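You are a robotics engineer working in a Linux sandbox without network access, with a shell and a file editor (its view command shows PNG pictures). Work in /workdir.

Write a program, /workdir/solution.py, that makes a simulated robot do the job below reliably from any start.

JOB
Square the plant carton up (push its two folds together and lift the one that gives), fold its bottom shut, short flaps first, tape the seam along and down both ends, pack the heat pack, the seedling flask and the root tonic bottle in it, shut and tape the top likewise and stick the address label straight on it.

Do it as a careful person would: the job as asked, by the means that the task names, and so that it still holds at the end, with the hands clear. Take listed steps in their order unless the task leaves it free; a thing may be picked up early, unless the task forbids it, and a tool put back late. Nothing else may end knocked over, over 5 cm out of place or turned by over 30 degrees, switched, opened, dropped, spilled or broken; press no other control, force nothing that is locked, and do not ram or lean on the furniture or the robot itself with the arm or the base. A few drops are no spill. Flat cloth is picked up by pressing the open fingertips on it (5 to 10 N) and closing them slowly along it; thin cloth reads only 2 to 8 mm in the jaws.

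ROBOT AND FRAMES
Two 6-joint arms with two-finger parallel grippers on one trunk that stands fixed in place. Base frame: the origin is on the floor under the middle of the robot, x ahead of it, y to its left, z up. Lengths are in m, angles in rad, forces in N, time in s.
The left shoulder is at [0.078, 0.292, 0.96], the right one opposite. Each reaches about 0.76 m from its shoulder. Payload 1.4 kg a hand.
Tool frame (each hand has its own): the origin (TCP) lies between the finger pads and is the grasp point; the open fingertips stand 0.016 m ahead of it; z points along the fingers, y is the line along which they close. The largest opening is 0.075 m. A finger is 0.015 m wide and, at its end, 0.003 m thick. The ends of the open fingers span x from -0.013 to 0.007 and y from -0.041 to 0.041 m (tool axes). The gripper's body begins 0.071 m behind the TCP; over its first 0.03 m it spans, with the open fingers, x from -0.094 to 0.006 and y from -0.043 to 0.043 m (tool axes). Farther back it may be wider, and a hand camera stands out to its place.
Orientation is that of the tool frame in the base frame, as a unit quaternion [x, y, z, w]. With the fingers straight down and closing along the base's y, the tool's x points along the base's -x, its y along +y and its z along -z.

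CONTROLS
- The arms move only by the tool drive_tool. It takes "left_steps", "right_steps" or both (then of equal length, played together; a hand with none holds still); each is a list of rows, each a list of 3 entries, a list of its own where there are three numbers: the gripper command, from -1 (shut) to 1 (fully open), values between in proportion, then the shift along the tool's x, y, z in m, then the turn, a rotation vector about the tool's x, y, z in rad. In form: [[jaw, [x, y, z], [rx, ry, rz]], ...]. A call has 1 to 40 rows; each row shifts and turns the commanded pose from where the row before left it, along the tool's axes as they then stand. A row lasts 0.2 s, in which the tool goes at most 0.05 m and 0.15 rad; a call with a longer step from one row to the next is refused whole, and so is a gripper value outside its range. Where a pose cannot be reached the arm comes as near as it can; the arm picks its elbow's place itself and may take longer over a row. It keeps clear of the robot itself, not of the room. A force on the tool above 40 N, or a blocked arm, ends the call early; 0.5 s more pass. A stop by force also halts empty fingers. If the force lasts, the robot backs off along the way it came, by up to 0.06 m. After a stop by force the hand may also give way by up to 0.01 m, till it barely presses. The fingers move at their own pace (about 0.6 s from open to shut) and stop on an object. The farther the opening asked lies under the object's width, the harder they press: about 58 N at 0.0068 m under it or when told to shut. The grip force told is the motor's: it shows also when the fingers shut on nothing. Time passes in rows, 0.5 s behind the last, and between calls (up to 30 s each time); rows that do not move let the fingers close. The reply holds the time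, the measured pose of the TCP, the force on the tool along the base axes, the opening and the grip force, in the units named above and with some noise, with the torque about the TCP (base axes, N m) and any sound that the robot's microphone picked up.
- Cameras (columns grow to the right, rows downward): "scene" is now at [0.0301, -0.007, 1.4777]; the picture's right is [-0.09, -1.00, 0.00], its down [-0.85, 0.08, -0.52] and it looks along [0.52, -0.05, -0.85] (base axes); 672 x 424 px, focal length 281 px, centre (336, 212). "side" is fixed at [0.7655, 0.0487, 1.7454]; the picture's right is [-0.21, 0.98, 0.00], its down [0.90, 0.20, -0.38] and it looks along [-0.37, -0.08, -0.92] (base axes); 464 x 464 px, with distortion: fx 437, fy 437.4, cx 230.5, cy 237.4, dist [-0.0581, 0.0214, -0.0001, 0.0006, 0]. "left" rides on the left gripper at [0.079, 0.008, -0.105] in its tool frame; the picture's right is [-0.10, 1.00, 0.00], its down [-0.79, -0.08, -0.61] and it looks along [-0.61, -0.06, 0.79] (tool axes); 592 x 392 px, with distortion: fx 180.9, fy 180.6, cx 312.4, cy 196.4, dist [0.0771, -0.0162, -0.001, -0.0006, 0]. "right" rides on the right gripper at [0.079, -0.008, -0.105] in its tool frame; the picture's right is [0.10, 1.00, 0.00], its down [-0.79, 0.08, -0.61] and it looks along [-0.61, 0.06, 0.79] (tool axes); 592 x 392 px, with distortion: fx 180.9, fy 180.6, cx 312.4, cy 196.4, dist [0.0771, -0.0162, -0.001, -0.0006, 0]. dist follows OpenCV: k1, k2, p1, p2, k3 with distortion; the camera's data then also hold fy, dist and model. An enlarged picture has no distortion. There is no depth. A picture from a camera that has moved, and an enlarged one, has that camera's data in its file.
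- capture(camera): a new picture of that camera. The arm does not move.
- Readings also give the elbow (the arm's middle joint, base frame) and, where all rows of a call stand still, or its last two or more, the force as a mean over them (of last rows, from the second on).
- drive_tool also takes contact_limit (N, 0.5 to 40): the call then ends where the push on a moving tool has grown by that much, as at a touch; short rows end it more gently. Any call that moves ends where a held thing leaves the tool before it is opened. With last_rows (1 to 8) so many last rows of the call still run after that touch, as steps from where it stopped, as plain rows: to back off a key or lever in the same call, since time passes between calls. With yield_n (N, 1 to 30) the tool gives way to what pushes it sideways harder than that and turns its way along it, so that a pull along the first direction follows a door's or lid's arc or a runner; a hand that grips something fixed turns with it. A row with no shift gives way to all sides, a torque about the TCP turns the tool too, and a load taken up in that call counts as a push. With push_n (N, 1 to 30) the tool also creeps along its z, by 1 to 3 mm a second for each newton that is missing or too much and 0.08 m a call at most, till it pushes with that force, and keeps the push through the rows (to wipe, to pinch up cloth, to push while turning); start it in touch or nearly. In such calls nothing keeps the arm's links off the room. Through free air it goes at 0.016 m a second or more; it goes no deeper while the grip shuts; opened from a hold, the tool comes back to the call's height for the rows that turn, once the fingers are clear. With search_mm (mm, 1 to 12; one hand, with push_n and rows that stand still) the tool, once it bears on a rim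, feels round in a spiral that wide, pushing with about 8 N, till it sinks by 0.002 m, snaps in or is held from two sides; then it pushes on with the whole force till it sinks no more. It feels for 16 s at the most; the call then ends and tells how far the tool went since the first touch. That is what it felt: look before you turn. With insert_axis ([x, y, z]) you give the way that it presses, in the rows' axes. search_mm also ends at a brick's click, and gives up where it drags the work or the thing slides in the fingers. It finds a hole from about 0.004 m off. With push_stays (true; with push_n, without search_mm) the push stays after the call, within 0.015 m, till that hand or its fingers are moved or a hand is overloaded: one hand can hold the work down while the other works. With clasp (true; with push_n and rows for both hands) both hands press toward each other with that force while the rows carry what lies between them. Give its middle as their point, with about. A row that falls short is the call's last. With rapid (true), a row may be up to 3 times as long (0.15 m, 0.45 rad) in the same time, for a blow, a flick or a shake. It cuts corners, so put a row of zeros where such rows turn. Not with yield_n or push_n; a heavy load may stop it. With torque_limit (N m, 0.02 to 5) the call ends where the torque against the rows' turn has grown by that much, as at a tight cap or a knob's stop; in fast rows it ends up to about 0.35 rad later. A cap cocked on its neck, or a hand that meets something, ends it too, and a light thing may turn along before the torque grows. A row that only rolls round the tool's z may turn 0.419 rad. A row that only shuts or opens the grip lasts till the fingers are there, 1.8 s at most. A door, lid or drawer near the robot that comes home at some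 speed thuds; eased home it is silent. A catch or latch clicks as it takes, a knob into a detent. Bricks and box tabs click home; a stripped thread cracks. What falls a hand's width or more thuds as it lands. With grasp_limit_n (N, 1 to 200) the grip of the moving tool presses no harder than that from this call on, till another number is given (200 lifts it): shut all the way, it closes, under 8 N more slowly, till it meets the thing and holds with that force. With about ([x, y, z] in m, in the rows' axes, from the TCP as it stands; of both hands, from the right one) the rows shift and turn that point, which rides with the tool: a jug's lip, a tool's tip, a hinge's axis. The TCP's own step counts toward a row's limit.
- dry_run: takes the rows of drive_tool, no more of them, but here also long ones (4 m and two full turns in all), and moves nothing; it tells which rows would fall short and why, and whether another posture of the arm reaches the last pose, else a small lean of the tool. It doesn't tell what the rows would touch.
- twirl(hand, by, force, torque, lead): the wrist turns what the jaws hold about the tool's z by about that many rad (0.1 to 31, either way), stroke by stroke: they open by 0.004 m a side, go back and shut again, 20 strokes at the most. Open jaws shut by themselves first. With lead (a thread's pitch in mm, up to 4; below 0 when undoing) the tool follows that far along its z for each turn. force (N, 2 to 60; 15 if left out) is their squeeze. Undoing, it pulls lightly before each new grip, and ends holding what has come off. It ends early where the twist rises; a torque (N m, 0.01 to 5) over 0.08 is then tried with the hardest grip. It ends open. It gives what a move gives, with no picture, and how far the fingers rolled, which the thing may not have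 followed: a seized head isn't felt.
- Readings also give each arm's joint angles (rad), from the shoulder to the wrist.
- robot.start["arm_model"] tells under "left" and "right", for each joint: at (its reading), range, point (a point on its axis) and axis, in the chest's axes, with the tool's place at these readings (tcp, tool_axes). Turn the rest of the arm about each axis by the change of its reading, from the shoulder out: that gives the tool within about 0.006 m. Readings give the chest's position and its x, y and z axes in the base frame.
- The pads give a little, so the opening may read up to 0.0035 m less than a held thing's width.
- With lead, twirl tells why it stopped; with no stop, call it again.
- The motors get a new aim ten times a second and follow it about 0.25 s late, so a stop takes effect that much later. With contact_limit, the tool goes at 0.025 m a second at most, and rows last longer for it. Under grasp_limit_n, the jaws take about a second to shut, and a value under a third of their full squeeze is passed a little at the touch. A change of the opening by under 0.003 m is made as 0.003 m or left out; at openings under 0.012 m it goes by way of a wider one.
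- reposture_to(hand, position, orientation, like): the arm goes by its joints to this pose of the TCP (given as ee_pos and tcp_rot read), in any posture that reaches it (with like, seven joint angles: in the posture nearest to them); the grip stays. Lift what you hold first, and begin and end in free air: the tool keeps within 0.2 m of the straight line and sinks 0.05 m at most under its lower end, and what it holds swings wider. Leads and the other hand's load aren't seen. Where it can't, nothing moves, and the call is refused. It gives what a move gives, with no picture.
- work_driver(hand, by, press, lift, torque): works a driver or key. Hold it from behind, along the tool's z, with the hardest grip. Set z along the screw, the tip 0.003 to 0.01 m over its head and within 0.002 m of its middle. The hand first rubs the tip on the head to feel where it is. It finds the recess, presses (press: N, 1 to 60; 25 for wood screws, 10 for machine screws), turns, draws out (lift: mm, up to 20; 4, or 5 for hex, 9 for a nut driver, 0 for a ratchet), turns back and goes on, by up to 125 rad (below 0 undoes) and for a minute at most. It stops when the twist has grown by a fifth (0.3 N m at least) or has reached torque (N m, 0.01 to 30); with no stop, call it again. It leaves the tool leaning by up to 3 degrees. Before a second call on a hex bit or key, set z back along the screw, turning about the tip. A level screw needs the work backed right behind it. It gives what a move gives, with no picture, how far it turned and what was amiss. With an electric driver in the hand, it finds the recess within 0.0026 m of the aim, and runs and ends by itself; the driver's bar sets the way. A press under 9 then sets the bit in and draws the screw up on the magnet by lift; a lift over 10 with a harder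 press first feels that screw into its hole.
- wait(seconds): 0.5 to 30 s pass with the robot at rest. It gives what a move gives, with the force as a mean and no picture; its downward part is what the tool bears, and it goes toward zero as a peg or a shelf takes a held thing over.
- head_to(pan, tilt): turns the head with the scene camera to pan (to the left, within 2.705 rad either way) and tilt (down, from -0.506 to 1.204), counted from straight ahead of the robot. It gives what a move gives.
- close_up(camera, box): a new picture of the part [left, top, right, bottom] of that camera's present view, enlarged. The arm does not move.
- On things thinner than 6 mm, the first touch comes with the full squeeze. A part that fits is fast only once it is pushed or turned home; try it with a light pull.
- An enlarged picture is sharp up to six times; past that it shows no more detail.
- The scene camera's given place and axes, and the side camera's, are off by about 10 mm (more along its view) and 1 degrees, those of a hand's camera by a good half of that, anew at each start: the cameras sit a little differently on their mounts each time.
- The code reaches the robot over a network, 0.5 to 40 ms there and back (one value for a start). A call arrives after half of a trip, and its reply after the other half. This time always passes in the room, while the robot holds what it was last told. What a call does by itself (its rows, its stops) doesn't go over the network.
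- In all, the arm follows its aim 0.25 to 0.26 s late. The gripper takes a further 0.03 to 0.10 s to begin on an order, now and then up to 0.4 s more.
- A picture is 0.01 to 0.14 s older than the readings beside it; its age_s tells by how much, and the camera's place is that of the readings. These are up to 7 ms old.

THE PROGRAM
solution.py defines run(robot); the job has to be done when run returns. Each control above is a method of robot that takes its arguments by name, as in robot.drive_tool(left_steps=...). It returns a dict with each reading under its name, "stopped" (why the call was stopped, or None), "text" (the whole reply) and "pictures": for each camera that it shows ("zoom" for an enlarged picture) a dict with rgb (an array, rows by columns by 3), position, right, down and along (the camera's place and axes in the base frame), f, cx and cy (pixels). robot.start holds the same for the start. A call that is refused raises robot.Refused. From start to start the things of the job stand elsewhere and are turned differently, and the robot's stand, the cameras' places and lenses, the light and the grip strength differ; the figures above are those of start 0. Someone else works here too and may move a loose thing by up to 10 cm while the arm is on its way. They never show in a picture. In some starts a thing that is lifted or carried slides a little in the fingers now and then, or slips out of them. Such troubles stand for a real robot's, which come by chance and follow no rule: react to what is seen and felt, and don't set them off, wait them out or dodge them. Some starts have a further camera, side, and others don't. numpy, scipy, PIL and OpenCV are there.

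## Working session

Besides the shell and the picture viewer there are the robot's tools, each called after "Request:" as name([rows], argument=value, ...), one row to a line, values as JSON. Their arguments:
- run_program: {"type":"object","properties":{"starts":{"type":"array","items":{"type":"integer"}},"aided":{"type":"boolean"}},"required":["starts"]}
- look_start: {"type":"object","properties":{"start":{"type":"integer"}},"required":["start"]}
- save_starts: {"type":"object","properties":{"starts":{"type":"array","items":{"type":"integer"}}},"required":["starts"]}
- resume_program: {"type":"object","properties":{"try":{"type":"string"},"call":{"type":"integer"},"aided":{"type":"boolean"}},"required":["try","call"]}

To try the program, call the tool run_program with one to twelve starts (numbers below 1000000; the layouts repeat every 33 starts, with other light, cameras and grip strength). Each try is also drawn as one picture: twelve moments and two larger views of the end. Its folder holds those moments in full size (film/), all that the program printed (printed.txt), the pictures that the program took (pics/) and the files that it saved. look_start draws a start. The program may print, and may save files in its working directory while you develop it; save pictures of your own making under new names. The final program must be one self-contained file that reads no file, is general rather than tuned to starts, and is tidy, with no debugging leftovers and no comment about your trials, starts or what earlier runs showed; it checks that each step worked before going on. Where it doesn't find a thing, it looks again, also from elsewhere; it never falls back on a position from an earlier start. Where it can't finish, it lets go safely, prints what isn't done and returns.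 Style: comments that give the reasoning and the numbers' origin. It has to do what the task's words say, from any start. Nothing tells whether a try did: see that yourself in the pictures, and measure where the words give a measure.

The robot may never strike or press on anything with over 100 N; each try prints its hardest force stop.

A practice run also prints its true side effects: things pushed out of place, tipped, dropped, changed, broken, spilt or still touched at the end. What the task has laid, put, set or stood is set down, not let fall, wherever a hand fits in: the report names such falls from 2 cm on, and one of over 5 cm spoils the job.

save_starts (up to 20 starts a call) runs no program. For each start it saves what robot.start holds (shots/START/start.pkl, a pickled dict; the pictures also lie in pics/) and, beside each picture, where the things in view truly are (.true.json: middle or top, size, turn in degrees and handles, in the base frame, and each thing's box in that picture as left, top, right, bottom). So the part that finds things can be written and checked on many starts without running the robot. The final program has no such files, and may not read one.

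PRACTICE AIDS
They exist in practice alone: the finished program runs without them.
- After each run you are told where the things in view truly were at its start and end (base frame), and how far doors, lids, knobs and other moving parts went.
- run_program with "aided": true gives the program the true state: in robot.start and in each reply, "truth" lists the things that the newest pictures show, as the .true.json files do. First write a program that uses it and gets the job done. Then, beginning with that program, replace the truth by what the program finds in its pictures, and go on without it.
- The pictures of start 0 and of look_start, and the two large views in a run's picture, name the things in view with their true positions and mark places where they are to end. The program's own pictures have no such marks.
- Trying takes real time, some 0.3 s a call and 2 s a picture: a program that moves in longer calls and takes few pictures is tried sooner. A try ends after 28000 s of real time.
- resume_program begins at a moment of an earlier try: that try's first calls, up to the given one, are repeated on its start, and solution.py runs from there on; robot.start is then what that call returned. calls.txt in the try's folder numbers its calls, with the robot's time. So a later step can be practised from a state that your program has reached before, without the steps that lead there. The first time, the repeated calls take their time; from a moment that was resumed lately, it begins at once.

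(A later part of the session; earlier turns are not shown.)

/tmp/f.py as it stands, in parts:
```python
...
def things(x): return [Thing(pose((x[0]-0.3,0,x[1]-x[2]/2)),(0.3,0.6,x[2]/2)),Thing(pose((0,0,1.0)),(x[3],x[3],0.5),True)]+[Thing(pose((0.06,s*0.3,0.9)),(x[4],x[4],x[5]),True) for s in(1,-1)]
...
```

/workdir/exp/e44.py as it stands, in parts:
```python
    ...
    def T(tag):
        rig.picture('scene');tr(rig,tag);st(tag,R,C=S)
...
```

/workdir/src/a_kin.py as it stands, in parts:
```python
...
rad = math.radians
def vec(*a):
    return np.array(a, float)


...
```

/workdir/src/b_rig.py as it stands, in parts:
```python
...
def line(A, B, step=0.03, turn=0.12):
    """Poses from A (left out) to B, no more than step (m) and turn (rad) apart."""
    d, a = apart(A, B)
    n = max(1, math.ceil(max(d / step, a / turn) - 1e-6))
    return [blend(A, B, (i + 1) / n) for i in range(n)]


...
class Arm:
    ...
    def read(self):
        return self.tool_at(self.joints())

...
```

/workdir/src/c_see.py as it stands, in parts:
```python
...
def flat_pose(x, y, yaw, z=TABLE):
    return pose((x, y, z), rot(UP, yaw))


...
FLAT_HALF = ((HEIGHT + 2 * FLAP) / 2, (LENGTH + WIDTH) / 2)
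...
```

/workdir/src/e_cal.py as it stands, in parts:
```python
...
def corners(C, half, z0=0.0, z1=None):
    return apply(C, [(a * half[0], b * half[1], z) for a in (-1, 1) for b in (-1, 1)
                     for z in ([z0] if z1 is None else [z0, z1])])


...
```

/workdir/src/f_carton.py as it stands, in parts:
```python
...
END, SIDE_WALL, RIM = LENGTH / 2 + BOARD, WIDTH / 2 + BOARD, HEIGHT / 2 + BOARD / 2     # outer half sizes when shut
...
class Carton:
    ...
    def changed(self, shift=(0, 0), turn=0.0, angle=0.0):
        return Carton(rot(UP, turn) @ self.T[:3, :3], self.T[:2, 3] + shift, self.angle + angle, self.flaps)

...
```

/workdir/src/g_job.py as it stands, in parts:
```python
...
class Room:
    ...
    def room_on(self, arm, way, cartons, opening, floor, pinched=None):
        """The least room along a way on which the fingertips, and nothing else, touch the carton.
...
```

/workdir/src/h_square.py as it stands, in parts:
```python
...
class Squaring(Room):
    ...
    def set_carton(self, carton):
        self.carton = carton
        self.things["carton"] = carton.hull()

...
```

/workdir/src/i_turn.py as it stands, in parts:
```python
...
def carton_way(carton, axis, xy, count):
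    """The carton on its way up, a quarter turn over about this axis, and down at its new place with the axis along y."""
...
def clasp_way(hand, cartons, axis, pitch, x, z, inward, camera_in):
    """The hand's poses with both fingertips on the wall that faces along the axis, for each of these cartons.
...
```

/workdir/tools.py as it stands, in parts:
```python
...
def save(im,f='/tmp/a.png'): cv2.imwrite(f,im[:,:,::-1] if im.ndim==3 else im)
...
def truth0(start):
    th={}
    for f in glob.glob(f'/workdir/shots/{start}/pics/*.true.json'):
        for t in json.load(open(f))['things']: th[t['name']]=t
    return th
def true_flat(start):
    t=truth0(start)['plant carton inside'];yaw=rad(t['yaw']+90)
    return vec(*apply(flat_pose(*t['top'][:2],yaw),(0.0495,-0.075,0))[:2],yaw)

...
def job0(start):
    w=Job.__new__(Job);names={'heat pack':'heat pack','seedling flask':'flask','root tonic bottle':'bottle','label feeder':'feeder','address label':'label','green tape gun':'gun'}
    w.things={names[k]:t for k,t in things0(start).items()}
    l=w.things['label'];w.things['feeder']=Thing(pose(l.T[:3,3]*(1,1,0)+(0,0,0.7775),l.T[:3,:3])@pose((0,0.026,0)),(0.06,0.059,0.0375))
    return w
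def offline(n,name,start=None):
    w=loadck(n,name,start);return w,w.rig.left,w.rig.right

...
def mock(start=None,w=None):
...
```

```bash
cd /workdir; cat src/h_square.py src/x_job.py; cat tools.py
```

```text
# ------------------------------------------------------------ squaring it up

ITEMS = ("flask", "bottle", "heat pack")
FLAT_ANGLE = rad(2)
ENTRY_X = 0.374         # from here on the left wrist clears the platform with the fingers as low as 33 degrees
FAR_LIMIT = 0.645       # the leaflet's foot begins behind this
OVERBEND = rad(137)     # as far as the walls go
TIP_MIDDLE = vec(0.002, 0, TIP)
OUTER_TIP = vec(0.002, -MAX_OPENING / 2, TIP)       # the tip of the right hand's right finger
UPPER_EDGE = vec(0.002, 0.003, TIP)                 # of the shut fingertips
LOWER_EDGE = vec(0.002, -0.003, TIP)
PIN = 18
SET_TIME = 6            # s that a crease is held bent, for it takes its set slowly
DEBUG = None
LEANS = np.radians((35, 27, 20, 12))                # the more the lifting finger leans, the less it needs friction


def rest_angle(bent):
    """Where the walls come to rest after they were bent this far."""
    return bent - rad(44) - rad(11) * math.cos(bent - rad(44))


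def lifting_pose(C, angle, lean, pitch, off=0.0, x=-0.11):
    """The right hand with its outer finger against the right fold, as the right wall stands at this angle.

    The fold rests on the pad at first, the tip just under it; later the tip bears on the wall's face.
    """
    s = min(1.0, angle / rad(50))
    reach = 0.148 + off - (0.005 * math.tan(lean)) * (1 - s) - 0.008 * s
    lean += s * (LEANS[0] - lean)
    point = (x, -0.035 - reach * math.cos(angle) - 0.003 * math.sin(angle), 0.002 + reach * math.sin(angle) * (1 - 0.2 * (1 - s)))
    return tip_pose(apply(C, point), C[:3, :3] @ rot(EY, -pitch + s * (pitch - 0.2)) @ rot(EX, lean) @ frame(-UP, EY), OUTER_TIP)


class Squaring(Room):
    """The steps that turn the flat carton into a square tube."""

    def set_carton(self, carton):
        self.carton = carton
        self.things["carton"] = carton.hull()

    def see_carton(self, guess=None, shear=False):
        """Find the carton near where it should be, or failing that farther off. Returns how far off it was."""
        guess = guess or self.carton
        for far in (False, True):
            view = self.eyes.close(guess.plates().reshape(-1, 3), margin=0.45 if far else 0.2)
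            carton, fill = fit_carton(view, self.hiding(), guess, shear, far)
            off = np.abs(carton.plates() - guess.plates()).max()
            note("carton", far, carton.T[:3, 3], math.degrees(carton.angle), "fill %.3f off %.4f" % (fill, off))
            if fill > 0.9 and (far or off < 0.04):
                self.set_carton(carton)
                return off
        raise Failed("the carton is not to be seen")

    def flat_goal(self, now):
        """Where the flat carton leaves room for both hands, with the way there pushing least aside."""
        prints = {name: t.footprint() for name, t in self.things.items() if name not in ("carton", "label")}
        far = max(FAR_LIMIT, corners(flat_pose(*now), FLAT_HALF)[:, 0].max())
        others = [t for name, t in self.things.items() if name != "carton"]
        hand = hand_balls(MAX_OPENING)

        def gaps(place):
            return vec(*(Thing(flat_pose(*place), (*FLAT_HALF, 1.0)).gap(balls) for balls in prints.values()))

        def price(name):
            """An item behind the carton has free table behind it, so it may well be nudged along."""
            if name not in ITEMS:
                return 5
            return 0.15 if self.things[name].T[0, 3] > 0.58 and abs(self.things[name].T[1, 3] - now[1]) < 0.19 else 1

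        need, prices = np.minimum(gaps(now), 0.012), vec(*map(price, prints))

        def cost(goal):
            way = np.array([gaps(now + s * (goal - now)) for s in (0.25, 0.5, 0.75, 1.0)])
            C = flat_pose(*goal)
            room = clearance(placed_balls(lifting_pose(C, 0.0, LEANS[-1], 0.6, 0.012), hand), others)
            return -(0.02 * abs(goal[2] - 0.05) + 0.05 * np.linalg.norm(goal[:2] - now[:2])
                     + 5 * max(0, ENTRY_X - (goal[0] - FLAT_HALF[0] * math.cos(goal[2])))
                     + 5 * max(0, corners(C, FLAT_HALF)[:, 0].max() - far)
                     + prices @ np.maximum(need - way.min(0), 0) + 2 * max(0, 0.01 - room) + 0.1 * max(0, 0.04 - room))

        steps = [(0.02, 0, 0), (0, 0.02, 0), (0, 0, 0.1), (0, 0.02, 0.1), (0, 0.02, -0.1), (0.02, 0, 0.1), (0.02, 0, -0.1)]
        return max((climb(cost, (max(now[0], 0.505), now[1], yaw), steps, 4) for yaw in (0.05, now[2])), key=lambda r: r[1])[0]

    def slide_flat(self, goal):
        """Both hands press their shut fingertips on the flat carton and draw it along."""
        now, left, right = self.carton.as_flat(), self.rig.left, self.rig.right
        way = line(now, flat_pose(*goal), 0.012, 0.05)
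        holds = {}
        for arm, y in ((left, 0.135), (right, -0.025)):
            arm.jaw, arm.push_at = SHUT, TIP_MIDDLE
            point = vec(-0.07, y, FLAT_TOP - 0.003 * (arm is left))
            R = rot(UP, -0.55 * SIDE[arm.hand]) @ rot(EY, -0.4) @ frame(-UP, EY)
            holds[arm] = [tip_pose(apply(C, point), R) for C in [now] + way]
            self.travel(arm, shifted(holds[arm][0], 0.06 * UP))
        if self.see_carton() > 0.015:
            return
        self.rig.move_both(holds[left][0], holds[right][0], step=0.02)
        self.rig.move_both(holds[left][0], holds[right][0], pushes=(-6 * UP, -6 * UP))
        drag = 2 * unit(way[-1][:3, 3] - now[:3, 3]) - 6 * UP
        self.rig.play({arm: path[1:] for arm, path in holds.items()}, {arm: [drag] * len(way) for arm in holds})
        self.rig.move_both(left.aim, right.aim)
        self.rig.move_both(shifted(left.aim, 0.06 * UP), shifted(right.aim, 0.06 * UP))
        self.set_carton(lying(way[-1], FLAT_ANGLE))

    def lay_flat_carton(self):
        for _ in range(3):
            self.park()
            now = see_flat(self.eyes)[0]
            if now is None:
                raise Failed("the flat carton is not to be seen")
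            self.set_carton(lying(flat_pose(*now), FLAT_ANGLE))
            goal = self.flat_goal(now)
            note("flat", now, goal)
            if np.all(np.abs(goal - now) < (0.006, 0.015, 0.08)):
                return
            self.slide_flat(goal)
        self.park()
        self.see_carton()

    def opening_holds(self, C):
        """The left hand's axes, as low as may be, and the right hand's lean and pitch, all with room to work."""
        left, right = self.rig.arms
        lifts = [(lean, pitch) for lean in LEANS for pitch in (0.2, 0.4, 0.6)]
        rooms = [self.gap(right, lifting_pose(C, 0.0, *lift, 0.012), ("table", "carton", "arm"), MAX_OPENING) for lift in lifts]
        lifts = [lift for lift, room in zip(lifts, rooms) if room >= min(max(rooms), 0.008)]
        for pitch in np.radians(np.arange(32, 60, 2)):
            for heading in (-0.2, -0.1, 0.0, 0.1, 0.2):
                R = rot(UP, heading) @ rot(EY, pitch) @ frame(EX, UP)
                T = tip_pose(apply(C, (-FLAT_HALF[0] - 0.006, 0, 0.005)), R, UPPER_EDGE)
                if self.gap(left, T, ("table", "carton", "arm"), 0.0) > 0.008:
                    beside = self.balls(left, shifted(T, 0.02 * C[:3, 0]), 0.0)
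                    for lift in lifts:
                        if all(balls_gap(self.balls(right, lifting_pose(C, rad(a), *lift), MAX_OPENING), beside) > 0.002
                               for a in (0, 15, 30, 50, 90, 135)):
                            return R, lift
        raise Failed("the hands find no room at the flat carton")

    def pin_lower_layer(self, R):
        """Work the left fingertips in between the two layers and press the lower one on the table.

        Without that the stiff creases keep the carton flat, and it would rise as one with the lifted fold.
        """
        left, right = self.rig.arms
        C = self.carton.as_flat()
        X, Y = C[:3, 0], C[:3, 1]
        left.jaw, right.jaw = SHUT, OPEN
        left.push_at, right.push_at = UPPER_EDGE, TIP_MIDDLE

        def tips(depth, z, y=0.0):
            return tip_pose(apply(C, (depth - FLAT_HALF[0], y, z)), R, UPPER_EDGE)

        steady = max((tip_pose(apply(C, (0.0, -0.02, FLAT_TOP)), rot(UP, heading) @ rot(EY, -lean) @ frame(-UP, EY))
                      for heading in (1.3, 1.1, 0.9) for lean in (0.55, 0.7)),
                     key=lambda T: min(right.margin(shifted(T, 0.05 * UP)), 0.15))
        self.travel(left, tips(-0.006, 0.05))
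        self.travel(right, shifted(steady, 0.05 * UP))
        if self.see_carton() > 0.006:
            return False
        right.move(steady, step=0.02)
        right.move(steady, push=-22 * UP - 4 * X)
        left.move(tips(-0.006, 0.012), step=0.015)
        left.settle(0.0007)
        left.move(tips(-0.006, 0.0055), step=0.003)
        left.settle(0.0007)
        before = right.read()[:3, 3]
        left.move(tips(0.005, 0.008), step=0.002, push=3 * X)
        for depth, y in ((0.010, 0.02), (0.015, -0.02), (0.019, 0.02), (0.021, -0.01)):     # sawing eases the friction
            left.move(tips(depth, 0.011, y), step=0.008, push=5 * X + UP + 2 * np.sign(y) * Y)
        left.move(tips(0.021, 0.0085, 0.0), push=4 * X)
        note("entered", apply(inv(C) @ left.read(), UPPER_EDGE), "slid", right.read()[:3, 3] - before)
        left.push_at = LOWER_EDGE
        left.move(left.read(), push=-PIN * UP)
        note("pinned", apply(inv(C) @ left.read(), left.push_at))
        right.move(right.aim)
        right.move_by(0.05 * UP)
        return True

    def lift_fold(self, C, lift):
        right = self.rig.right
        right.push_at = OUTER_TIP
        beside = lifting_pose(C, 0.0, *lift, 0.01)
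        self.travel(right, shifted(beside, 0.09 * UP))
        right.move(shifted(beside, 0.01 * UP))
        right.settle()
        right.move(beside, step=0.004)
        right.move(lifting_pose(C, 0.0, *lift), step=0.003, push=6 * C[:3, 1])

    def bend_walls(self, C, lift, start, end):
        """Turn the right wall from start to end, follow it back as it springs, and take both hands off."""
        (left, right), Y = self.rig.arms, C[:3, 1]
        angles = np.linspace(start, end, math.ceil((end - start) / rad(3)) + 1)[1:]
        # The creases yield at about 3 N across the wall; a squeeze keeps the fold from slipping off the pad.
        self.rig.play({right: [lifting_pose(C, a, *lift) for a in angles]},
                      {right: [3 * (UP * math.cos(a) + Y * math.sin(a)) + 6 * Y * max(0, math.cos(a)) ** 4 for a in angles]})
        self.rig.call("wait", seconds=SET_TIME)
        if DEBUG: DEBUG("bent")
        rest = rest_angle(end)
        right.move(*(lifting_pose(C, a, *lift) for a in np.linspace(end, rest + rad(5), 11)))
        right.move(shifted(right.aim, -0.04 * Y), shifted(right.aim, -0.06 * Y + 0.05 * UP), step=0.015)
        left.move(left.aim)
        out = -FLAT_HALF[0] - 0.008 - apply(inv(C) @ left.aim, LOWER_EDGE)[0]
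        left.move(shifted(left.aim, 0.012 * UP), shifted(left.aim, 0.03 * UP + out * C[:3, 0]), step=0.015)
        self.set_carton(lying(C, rest))

    def tube_gap(self, angle, shift, names):
        """The room between these things and the tube, if its walls stood at angle and it lay by shift to the right."""
        C = self.carton.as_flat()
        tube = lying(shifted(C, -shift * C[:3, 1]), angle)
        return min((tube.gaps(self.things[name].rim()).min() for name in names if name in self.things), default=1.0)

    def push_tube_right(self):
        """Make room for the left wall to swing out, as far as the feeder allows."""
        left, C, angle = self.rig.left, self.carton.as_flat(), self.carton.angle
        Y, distance = C[:3, 1], 0.0
        while (distance < 0.13 and self.tube_gap(angle - rad(10), distance + 0.005, ["feeder"]) > 0.005
               and (self.tube_gap(OVERBEND, distance, ITEMS + ("gun",)) < 0.02 or C[1, 3] + 0.075 - distance > 0.02)):
            distance += 0.005
        if distance < 0.015:
            return
        left.jaw, left.push_at = OPEN, TIP_MIDDLE
        ways = [[tip_pose(apply(C, (0, FLAT_HALF[1] + 0.008 - z / math.tan(angle), z)) - d * Y,
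                          C[:3, :3] @ rot(EX, -lean) @ frame(-UP, side * EX)) for d in (0, distance)]
                for z in (0.05, 0.07, 0.09, 0.11) for lean in (0.35, 0.6, 0.85, 0.15) for side in (1, -1)]
        cartons = [self.carton, self.carton.changed(-distance * Y[:2])]
        i, room = self.best_ways({left: ways}, cartons, {left: MAX_OPENING})
        note("push", distance, i, room)
        self.travel(left, shifted(ways[i][0], 0.05 * UP + 0.02 * Y))
        left.move(shifted(ways[i][0], 0.012 * Y), ways[i][1], step=0.012)
        left.move_by(0.02 * Y + 0.05 * UP)
        self.set_carton(cartons[1])

    def overbend(self):
        """Pin the floor of the half-open tube and bend the walls on past square, as far as they spring back."""
        (left, right), C, angle = self.rig.arms, self.carton.as_flat(), self.carton.angle
        X, Y, end = C[:3, 0], C[:3, 1], OVERBEND
        while end > rad(110) and self.tube_gap(end, 0.0, ITEMS + ("gun",)) < 0.002:
            end -= rad(2)
        angles = np.linspace(angle, end, 4)
        pins = [tip_pose(apply(C, (x, y, BOARD)), rot(UP, heading) @ rot(EY, pitch) @ frame(EX, UP), LOWER_EDGE)
                for x in (-0.10, -0.11) for y in (0.07, 0.09, 0.11) for pitch in np.radians((34, 42, 50)) for heading in (0, -0.3, 0.3)]
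        lifts = [(lean, pitch, 0.0, x) for x in (-0.01, -0.04, -0.08) for lean in LEANS[:2] for pitch in (0.2, 0.5)]
        i, k, room = self.best_ways({left: [[T] * 4 for T in pins], right: [[lifting_pose(C, a, *lift) for a in angles] for lift in lifts]},
                                    [lying(C, a) for a in angles], {left: 0.0, right: MAX_OPENING}, 0.012)
        note("overbend", math.degrees(end), i, k, room)
        left.jaw, right.jaw, left.push_at, right.push_at = SHUT, OPEN, LOWER_EDGE, OUTER_TIP
        beside = shifted(lifting_pose(C, angle, *lifts[k]), -0.02 * Y)
        self.travel(right, shifted(beside, 0.04 * UP - 0.02 * Y))
        self.travel(left, shifted(pins[i], 0.035 * UP - 0.04 * X))
        left.move(shifted(pins[i], 0.014 * UP - 0.03 * X), shifted(pins[i], 0.014 * UP), pins[i], step=0.015)
        left.move(left.aim, push=-14 * UP)
        right.move(beside, step=0.015)
        self.bend_walls(C, lifts[k], angle, end)

    def square_up(self):
        for _ in range(5):
            if self.carton.angle > rad(25):
                break
            self.lay_flat_carton()
            R, lift = self.opening_holds(self.carton.as_flat())
            if self.pin_lower_layer(R):
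                self.see_carton()
                self.lift_fold(self.carton.as_flat(), lift)
                self.bend_walls(self.carton.as_flat(), lift, 0.0, rad(97))
            self.park(self.rig.right, self.rig.left)
            self.see_carton(shear=True)
        else:
            raise Failed("the carton does not open")
        for _ in range(5):
            self.push_tube_right()
            self.park()
            self.see_carton(shear=True)
            self.overbend()
            self.park(self.rig.right, self.rig.left)
            self.see_carton(shear=True)
            if self.carton.angle > rad(86):
                return
        raise Failed("the carton does not stay square")


class Job(Taping):
    def __init__(self, robot):
        self.rig = Rig(robot)
        self.eyes = Eyes(self.rig)
        Room.__init__(self, self.rig)
import json,glob,pickle,os,sys
for f in sorted(glob.glob('/workdir/src/[a-d]_*.py'))+sorted(glob.glob('/workdir/src/[e-y]_*.py')): exec(compile(open(f).read(),f,'exec'))
np.set_printoptions(precision=4,suppress=True,linewidth=170)
def lastrun(k=1): return sorted(glob.glob('/workdir/runs/*'),key=lambda s:int(s.split('/')[-1].split('_')[0]))[-k]
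def rundir(n): return glob.glob('/workdir/runs/%03d_*'%n)[0]
def loadpic(f):
    d=json.load(open(f[:-4]+'.json')); d['rgb']=cv2.imread(f)[:,:,::-1].copy(); return d
def save(im,f='/tmp/a.png'): cv2.imwrite(f,im[:,:,::-1] if im.ndim==3 else im)
def ortho(v,x0,x1,y0,y1,z,res=0.0005,grid=0.05):
    xs=np.arange(x1,x0,-res);ys=np.arange(y1,y0,-res)
    P=np.stack(np.broadcast_arrays(xs[:,None],ys[None,:],z),-1)
    im=v.sample(v.rgb,P)
    if grid:
        for x in np.arange(math.ceil(x0/grid)*grid,x1,grid):
            r=int(round((x1-x)/res));cv2.line(im,(0,r),(im.shape[1],r),(0,255,255),1) if 0 else im.__setitem__((slice(r,r+1),slice(None,None,6)),(0,255,255));cv2.putText(im,'%.2f'%x,(0,r-2),0,0.4,(255,255,0),1)
        for y in np.arange(math.ceil(y0/grid)*grid,y1,grid):
            c=int(round((y1-y)/res));im[::6,c:c+1]=(0,255,255);cv2.putText(im,'%.2f'%y,(c+2,12),0,0.4,(255,255,0),1)
    return im
def note(*a): print(*a)
def rundir(n,start=None): return glob.glob('/workdir/runs/%03d_start%s'%(n,'*' if start is None else start))[0]
def recpics(R):
    """records of a run with their pictures attached"""
    rec=pickle.load(open(R+'/rec.pkl','rb'));fs=sorted((f for f in glob.glob(R+'/pics/*.png') if not os.path.basename(f).startswith('000')),key=lambda f:int(os.path.basename(f).split('_')[0]))
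    rs=[r for r in rec if r['pics']];fs=fs[len(fs)-len(rs):]
    for r,f in zip(rs,fs): r['file']=f
    return rs
def mpose(r,h): return pose(r['last'][h+'_ee_pos'],Rotation.from_quat(r['last'][h+'_tcp_rot']).as_matrix())
def truth0(start):
    th={}
    for f in glob.glob(f'/workdir/shots/{start}/pics/*.true.json'):
        for t in json.load(open(f))['things']: th[t['name']]=t
    return th
def true_flat(start):
    t=truth0(start)['plant carton inside'];yaw=rad(t['yaw']+90)
    return vec(*apply(flat_pose(*t['top'][:2],yaw),(0.0495,-0.075,0))[:2],yaw)

class _W: pass
def loadck(n,name,start=None):
    import io
    N0,b=pickle.load(open(rundir(n,start)+'/ck_%s.pkl'%name,'rb'));w=Job.__new__(Job) if 'Job' in globals() else _W()
    class U(pickle.Unpickler):
        def persistent_load(self,k): return None if k in('robot','img') else globals()[k[2:]]
    w.__dict__.update(U(io.BytesIO(b)).load());return w
def recview(w,r):
    """calibrated View of a recorded picture"""
    w.rig.reply=r['last'];return w.eyes.placed(r['args']['camera'],loadpic(r['file']))
def planeview(v,M,a0,a1,b0,b1,z,res=0.00025,grid=0.01,lab=2):
    a=np.arange(a0,a1,res);b=np.arange(b0,b1,res)
    P=np.stack(np.broadcast_arrays(a[None,:],b[:,None],z),-1)
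    im=v.sample(v.rgb,apply(M,P));k=int(round(grid/res))
    for i in range(0,len(a),k):
        im[::4,i]=(0,255,255)
        if i%(k*lab)==0: cv2.putText(im,'%d'%round(a[i]*1000),(i,10),0,0.35,(255,255,0))
    for i in range(0,len(b),k):
        im[i,::4]=(0,255,255)
        if i%(k*lab)==0: cv2.putText(im,'%d'%round(b[i]*1000),(0,i),0,0.35,(255,255,0))
    return im
def things0(start):
    t=truth0(start);out={}
    for k in ('heat pack','seedling flask','root tonic bottle','label feeder','address label','green tape gun'):
        if k in t: out[k]=Thing(flat_pose(*t[k]['centre'][:2],rad(t[k]['yaw']),t[k]['centre'][2]),np.array(t[k]['size'])/2,k[0] in 'sr')
    return out
def job0(start):
    w=Job.__new__(Job);names={'heat pack':'heat pack','seedling flask':'flask','root tonic bottle':'bottle','label feeder':'feeder','address label':'label','green tape gun':'gun'}
    w.things={names[k]:t for k,t in things0(start).items()}
    l=w.things['label'];w.things['feeder']=Thing(pose(l.T[:3,3]*(1,1,0)+(0,0,0.7775),l.T[:3,:3])@pose((0,0.026,0)),(0.06,0.059,0.0375))
    return w
def offline(n,name,start=None):
    w=loadck(n,name,start);return w,w.rig.left,w.rig.right

import traceback
WARN={};NOTES=[]
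def _warn(kind,v):
    fn=[f for f in traceback.extract_stack() if '/src/' in f.filename and '/b_rig' not in f.filename and '/g_job' not in f.filename]
    k=(fn[-1].name+':%d'%fn[-1].lineno if fn else '?',kind);WARN[k]=min(WARN.get(k,9),v)
def _setreply(rig):
    for a in rig.arms:
        T=fk(a.hand,a.solve(a.aim)[0]);rig.reply[a.hand+'_ee_pos']=T[:3,3];rig.reply[a.hand+'_tcp_rot']=Rotation.from_matrix(T[:3,:3]).as_quat()
        rig.reply[a.hand+'_opening']=max((a.jaw+1)/2*MAX_OPENING,getattr(a,'holds',0));rig.reply[a.hand+'_contact_force']=[0,0,0]
def _mockplay(self,paths,pushes=None,**o):
    w=self.job;n=max(len(p) for p in paths.values())
    for i in range(n):
        for a,p in paths.items():
            f=(pushes or {}).get(a);f=np.zeros(3) if f is None else np.asarray(f,float)
            a.push=f[i] if f.ndim==2 else a.push+(f-a.push)/(n-i)
            a.told=a.command(p[min(i,len(p)-1)],a.push)
        T={a:body_balls(a.hand,a.told,(a.jaw+1)/2*MAX_OPENING) for a in self.arms};g=balls_gap(*T.values())
        if g<0.03: _warn('told arms',g)
        for a in paths:
            if own_gap(T[a])<0.01: _warn(a.hand+' told own',own_gap(T[a]))
            if ik(a.hand,a.told)[1]<0.01: _warn(a.hand+' told margin',ik(a.hand,a.told)[1])
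            if apart(a.told,a.aim)[0]>0.12: _warn(a.hand+' told far',-apart(a.told,a.aim)[0])
        _setreply(self);B={a:w.balls(a) for a in self.arms}
        g=balls_gap(*B.values())
        if g<-0.004: _warn('arms',g)
        for a in paths:
            if a.margin(a.aim)<0.03: _warn(a.hand+' margin',a.margin(a.aim))
            if own_gap(B[a])<0.02: _warn(a.hand+' own',own_gap(B[a]))
            for k,t in w.things.items():
                if k!='carton' and t.gap(B[a])<0.003: _warn(a.hand+' '+k,t.gap(B[a]))
    self.rows+=n+3
    return None
def mock(start=None,w=None):
    Rig.play=_mockplay;Rig.call=lambda *a,**k:None
    if w is None:
        w=job0(start);things=w.things;rig=Rig.__new__(Rig);rig.reply={}
        for h in HANDS: rig.reply.update({h+'_ee_pos':PARK[h][:3,3],h+'_tcp_rot':Rotation.from_matrix(PARK[h][:3,:3]).as_quat(),h+'_opening':0.075})
        rig.left,rig.right=rig.arms=[Arm(rig,h) for h in HANDS];w.rig=rig;w.eyes=None;Room.__init__(w,rig);w.things=things
        w.set_carton(lying(flat_pose(*true_flat(start)),FLAT_ANGLE))
    w.rig.job=w;w.rig.rows=0
    def see(guess=None,shear=False):
        if guess is not None: w.set_carton(guess)
        return 0.0
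    w.see_carton=see
    def sf(eyes):
        C=w.carton.as_flat();return vec(C[0,3],C[1,3],math.atan2(C[1,0],C[0,0])),None
    globals()['see_flat']=sf;globals()['note']=lambda *a:NOTES.append(' '.join(str(np.round(x,3)) if isinstance(x,(float,np.ndarray)) else str(x) for x in a));NOTES.clear()
    WARN.clear();return w
def warns(): return '; '.join('%s %s %.3f'%(*k,v) for k,v in WARN.items())
def why(w,arm,way,cartons,op):
    names=['joint','own','table']+[k for k in w.things if k!='carton'];out=[]
    depth=(TIP-hand_balls(op)[:,2])/0.07
    for T,c in zip(way,cartons):
        g=w.gaps(arm,T,('arm','carton'),op);cg=c.gaps(w.balls(arm,T,op)[len(w.held[arm.hand]):]);cg[:len(depth)]=np.where(depth>0.2,cg[:len(depth)]/np.clip(depth,0.2,1),1)
        q=arm.solve(T)[0];m=np.minimum(q-Q_LOW,Q_HIGH-q);n=names[g.argmin()]
        if n=='joint': n='q%d'%(m.argmin()+1) if m.min()/8<g.min()+1e-4 else 'reach'
        out.append('%s %.0f'%((n,g.min()*1000) if g.min()<cg.min() else ('c%d'%cg.argmin(),cg.min()*1000)))
    return ' | '.join(out)
```

```bash
cd /workdir; cat > exp/k9.py <<'EOF'
exec(open('tools.py').read())
import itertools,time
w,L,R=offline(73,'taped');mock(w=w)
w.held['left']=np.zeros((0,4));L.weight=0
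c0=w.carton
print({k:t.T[:3,3].round(3).tolist() for k,t in w.things.items()})
for xy in ((0.47,0),(0.50,0.0)):
  states=carton_way(w.carton,1,xy,5)
  for x,z in ((-0.06,0.015),(-0.06,0.0),(-0.03,0.015),(0,0.015)):
    for arm in (L,R):
        res=[]
        for p,i,c in itertools.product((-45,-30,-15,0,15,30,45),(40,45,50,60,70,80),(-1,1)):
            res.append((w.room_on(arm,clasp_way(arm.hand,states,1,rad(p),x,z,rad(i),c),states,0.05,0.0),p,i,c))
        res.sort(reverse=True)
        print(xy,x,z,arm.hand,[(round(r*1000),*h) for r,*h in res[:7]])
EOF
time python3 exp/k9.py
```

```text
{'heat pack': [0.599, 0.22, 0.751], 'flask': [0.448, 0.237, 0.779], 'bottle': [0.717, 0.217, 0.781], 'label': [0.591, -0.26, 0.815], 'feeder': [0.611, -0.276, 0.778], 'carton': [0.451, -0.0, 0.834]}
(0.47, 0) -0.06 0.015 left [(11, 15, 50, -1), (7, 30, 60, -1), (7, 30, 50, -1), (7, 30, 45, -1), (7, 30, 40, -1), (3, 15, 45, -1), (0, 15, 40, -1)]
(0.47, 0) -0.06 0.015 right [(17, 15, 50, 1), (17, 15, 45, 1), (17, 15, 40, 1), (12, 30, 60, 1), (12, 30, 50, 1), (12, 30, 45, 1), (12, 30, 40, 1)]
(0.47, 0) -0.06 0.0 left [(4, 15, 50, -1), (3, 15, 45, -1), (0, 15, 40, -1), (-6, 30, 60, -1), (-6, 30, 50, -1), (-6, 30, 45, -1), (-6, 30, 40, -1)]
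(0.47, 0) -0.06 0.0 right [(15, 15, 50, 1), (15, 15, 45, 1), (15, 15, 40, 1), (12, 15, 60, 1), (12, 15, 50, -1), (8, 30, 60, 1), (8, 30, 50, 1)]
(0.47, 0) -0.03 0.015 left [(-4, 45, 80, -1), (-10, 30, 70, -1), (-10, 30, 60, -1), (-10, 30, 50, -1), (-10, 30, 45, -1), (-10, 30, 40, -1), (-11, 15, 40, 1)]
(0.47, 0) -0.03 0.015 right [(19, 0, 50, 1), (17, 15, 50, 1), (17, 15, 45, 1), (17, 15, 40, 1), (16, 0, 45, 1), (14, 15, 60, 1), (13, 30, 60, 1)]
(0.47, 0) 0 0.015 left [(-3, 15, 40, -1), (-5, 30, 60, 1), (-5, 30, 50, 1), (-5, 30, 45, 1), (-5, 30, 40, 1), (-7, 15, 40, 1), (-8, 30, 70, 1)]
(0.47, 0) 0 0.015 right [(11, 0, 60, -1), (0, 15, 50, -1), (0, 15, 45, -1), (-1, 0, 50, -1), (-1, 0, 60, 1), (-1, 0, 50, 1), (-1, 0, 45, 1)]
(0.5, 0.0) -0.06 0.015 left [(12, 15, 50, -1), (7, 30, 60, -1), (7, 30, 50, -1), (7, 30, 45, -1), (7, 30, 40, -1), (3, 15, 45, -1), (0, 15, 40, -1)]
(0.5, 0.0) -0.06 0.015 right [(19, 15, 50, 1), (19, 15, 45, 1), (19, 15, 40, 1), (12, 30, 60, 1), (12, 30, 50, 1), (12, 30, 45, 1), (12, 30, 40, 1)]
(0.5, 0.0) -0.06 0.0 left [(4, 15, 50, -1), (3, 15, 45, -1), (0, 15, 40, -1), (-6, 30, 60, -1), (-6, 30, 50, -1), (-6, 30, 45, -1), (-6, 30, 40, -1)]
(0.5, 0.0) -0.06 0.0 right [(19, 15, 50, 1), (19, 15, 45, 1), (19, 15, 40, 1), (12, 15, 60, 1), (12, 15, 50, -1), (8, 30, 60, 1), (8, 30, 50, 1)]
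(0.5, 0.0) -0.03 0.015 left [(4, 15, 50, -1), (3, 15, 45, -1), (0, 15, 40, -1), (-6, 30, 70, -1), (-6, 30, 60, -1), (-6, 30, 50, -1), (-6, 30, 45, -1)]
(0.5, 0.0) -0.03 0.015 right [(15, 15, 50, 1), (15, 15, 45, 1), (15, 15, 40, 1), (14, 15, 60, 1), (12, 30, 60, 1), (12, 30, 50, 1), (12, 30, 45, 1)]
(0.5, 0.0) 0 0.015 left [(0, 15, 50, -1), (0, 15, 45, -1), (-3, 15, 40, -1), (-5, 30, 60, 1), (-5, 30, 50, 1), (-5, 30, 45, 1), (-5, 30, 40, 1)]
(0.5, 0.0) 0 0.015 right [(4, 0, 60, -1), (0, 15, 50, -1), (0, 15, 45, -1), (-1, 0, 50, -1), (-3, 15, 40, -1), (-7, 0, 45, -1), (-12, 15, 60, 1)]
real	0m4.511s
user	0m4.408s
sys	0m0.121s
```

```bash
cd /workdir; cat > exp/k10.py <<'EOF'
exec(open('tools.py').read())
im=np.full((6*230,6*270,3),255,np.uint8)
for s in range(33):
    w=job0(s);ox,oy=(s%6)*270,(s//6)*230
    def px(p): return (int(ox+(0.62-p[1])*250),int(oy+(0.95-p[0])*280))
    f=true_flat(s)
    cv2.polylines(im,[np.array([px(p) for p in corners(flat_pose(*f),FLAT_HALF)])],True,(200,200,200))
    for k,t in w.things.items():
        col={'flask':(0,160,0),'bottle':(160,0,160),'heat pack':(255,120,0),'gun':(0,0,255)}.get(k,(0,0,0))
        if t.is_round: cv2.circle(im,px(t.T[:3,3]),int(t.half[0]*265),col,-1)
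        else: cv2.polylines(im,[np.array([px(p) for p in corners(t.T,t.half[:2])])],True,col)
    cv2.polylines(im,[np.array([px(p) for p in corners(flat_pose(0.46,0.01,rad(30)),(END,SIDE_WALL))])],True,(150,100,0),2)
    cv2.line(im,px((0.3,0.6)),px((0.3,-0.4)),(220,220,220))
    for y in(0.3,-0.3): cv2.circle(im,px((0.16,y)),3,(0,0,0))
    cv2.putText(im,str(s),(ox+5,oy+50),0,0.6,(0,0,0),2)
save(im)
EOF
python3 exp/k10.py
```

```text
(no output)
```

View /tmp/a.png

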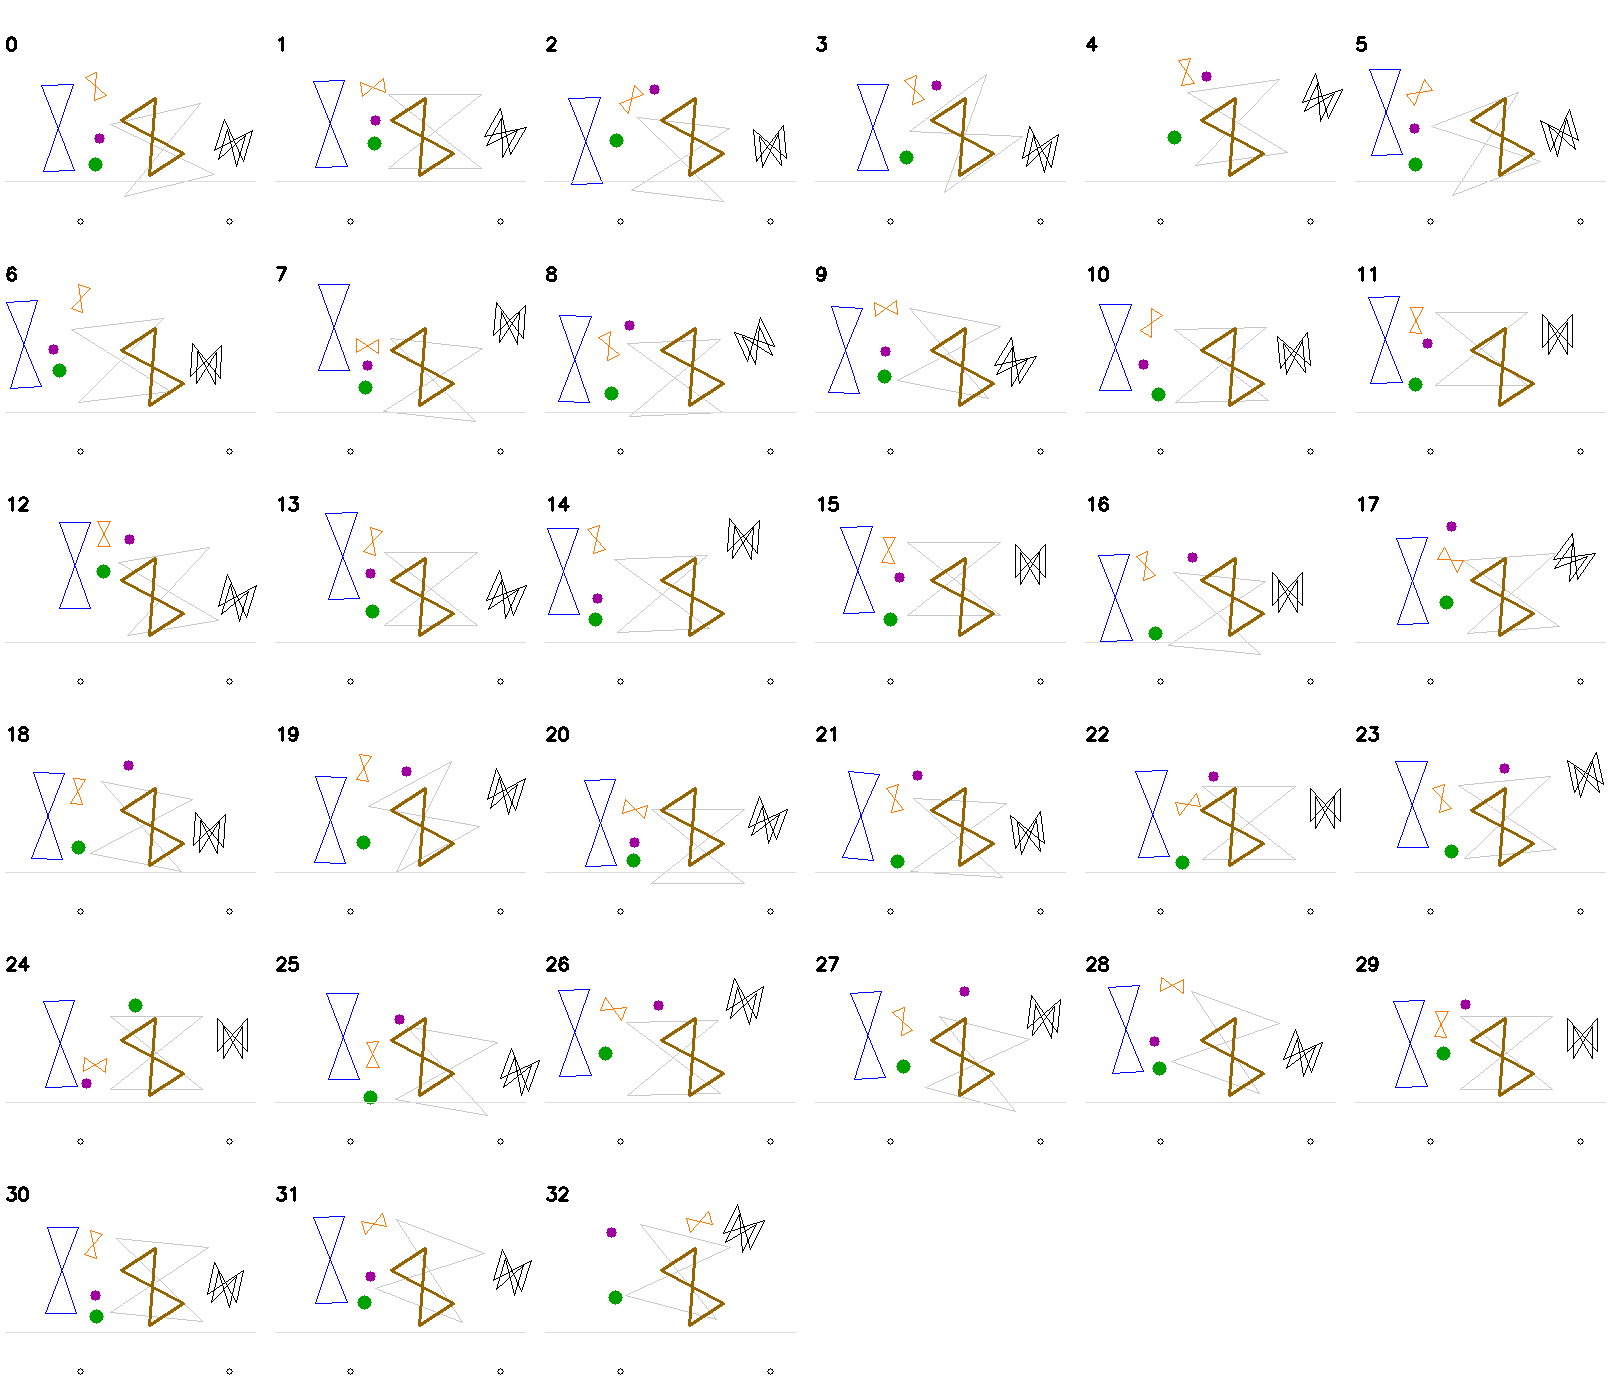

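```bash
cd /workdir; cat > exp/k11.py <<'EOF'
exec(open('tools.py').read())
import itertools,time,collections
w0,L,R=offline(73,'taped');c0=w0.carton
tot=collections.defaultdict(list)
for s in range(33):
  w=mock(s);del w.things['gun'];L,R=w.rig.arms
  c=c0.changed(vec(0.46,0.01)-c0.T[:2,3]);w.set_carton(c)
  states=carton_way(c,1,(0.49,0),5)
  for x,z,op in ((-0.06,0.015,0.05),(-0.06,0.025,0.04),(-0.08,0.025,0.04),(-0.08,0.015,0.05),(-0.07,0.03,0.03)):
    for arm in (L,R):
        for p,i,ci in itertools.product((0,10,20,30),(45,55),(-1,1)):
            tot[x,z,op,arm.hand,p,i,ci].append(w.room_on(arm,clasp_way(arm.hand,states,1,rad(p),x,z,rad(i),ci),states,op,-0.01))
for spot in sorted({k[:4] for k in tot}):
    ks=sorted([k for k in tot if k[:4]==spot],key=lambda k:-min(tot[k]))
    print(spot,'best-of min',round(np.max([tot[k] for k in ks],0).min()*1000),[(k[4:],round(min(tot[k])*1000),round(np.median(tot[k])*1000)) for k in ks[:3]])
EOF
time python3 exp/k11.py
```

```text
Traceback (most recent call last):
  File "/workdir/exp/k11.py", line 6, in <module>
    w=mock(s);del w.things['gun'];L,R=w.rig.arms
                  ~~~~~~~~^^^^^^^
KeyError: 'gun'

real	0m5.372s
user	0m5.529s
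sys	0m0.032s
```

```bash
cd /workdir; sed -i "s/del w.things\['gun'\]/w.things.pop('gun',0)/" exp/k11.py; time python3 exp/k11.py; python3 -c "
exec(open('tools.py').read())
print([s for s in range(36) if 'green tape gun' not in truth0(s)], [s for s in range(36) if not glob.glob(f'shots/{s}/pics/*side*')])"
```

```text
(-0.08, 0.015, 0.05, 'left') best-of min 10 [((20, 45, -1), 10, 10), ((20, 55, -1), 10, 10), ((10, 45, -1), 3, 3)]
(-0.08, 0.015, 0.05, 'right') best-of min 14 [((10, 55, -1), 14, 14), ((10, 45, 1), 13, 13), ((0, 55, 1), 13, 13)]
(-0.08, 0.025, 0.04, 'left') best-of min 18 [((20, 45, -1), 18, 18), ((20, 55, -1), 18, 18), ((30, 45, -1), 12, 12)]
(-0.08, 0.025, 0.04, 'right') best-of min 14 [((10, 45, 1), 14, 14), ((10, 55, 1), 14, 14), ((10, 55, -1), 14, 14)]
(-0.07, 0.03, 0.03, 'left') best-of min 20 [((20, 45, -1), 20, 20), ((20, 55, -1), 20, 20), ((30, 45, -1), 16, 16)]
(-0.07, 0.03, 0.03, 'right') best-of min 17 [((10, 55, -1), 17, 17), ((10, 45, 1), 14, 14), ((10, 55, 1), 14, 14)]
(-0.06, 0.015, 0.05, 'left') best-of min 9 [((20, 45, -1), 9, 9), ((20, 55, -1), 9, 9), ((30, 45, -1), 3, 3)]
(-0.06, 0.015, 0.05, 'right') best-of min 15 [((0, 55, 1), 15, 15), ((10, 55, -1), 12, 20), ((0, 45, 1), 9, 9)]
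(-0.06, 0.025, 0.04, 'left') best-of min 13 [((30, 45, -1), 13, 13), ((30, 55, -1), 13, 13), ((20, 45, -1), 10, 17)]
(-0.06, 0.025, 0.04, 'right') best-of min 15 [((0, 55, 1), 15, 15), ((10, 55, -1), 12, 20), ((0, 45, 1), 12, 12)]
[4, 32] []
real	0m32.534s
user	0m32.642s
sys	0m0.076s
```

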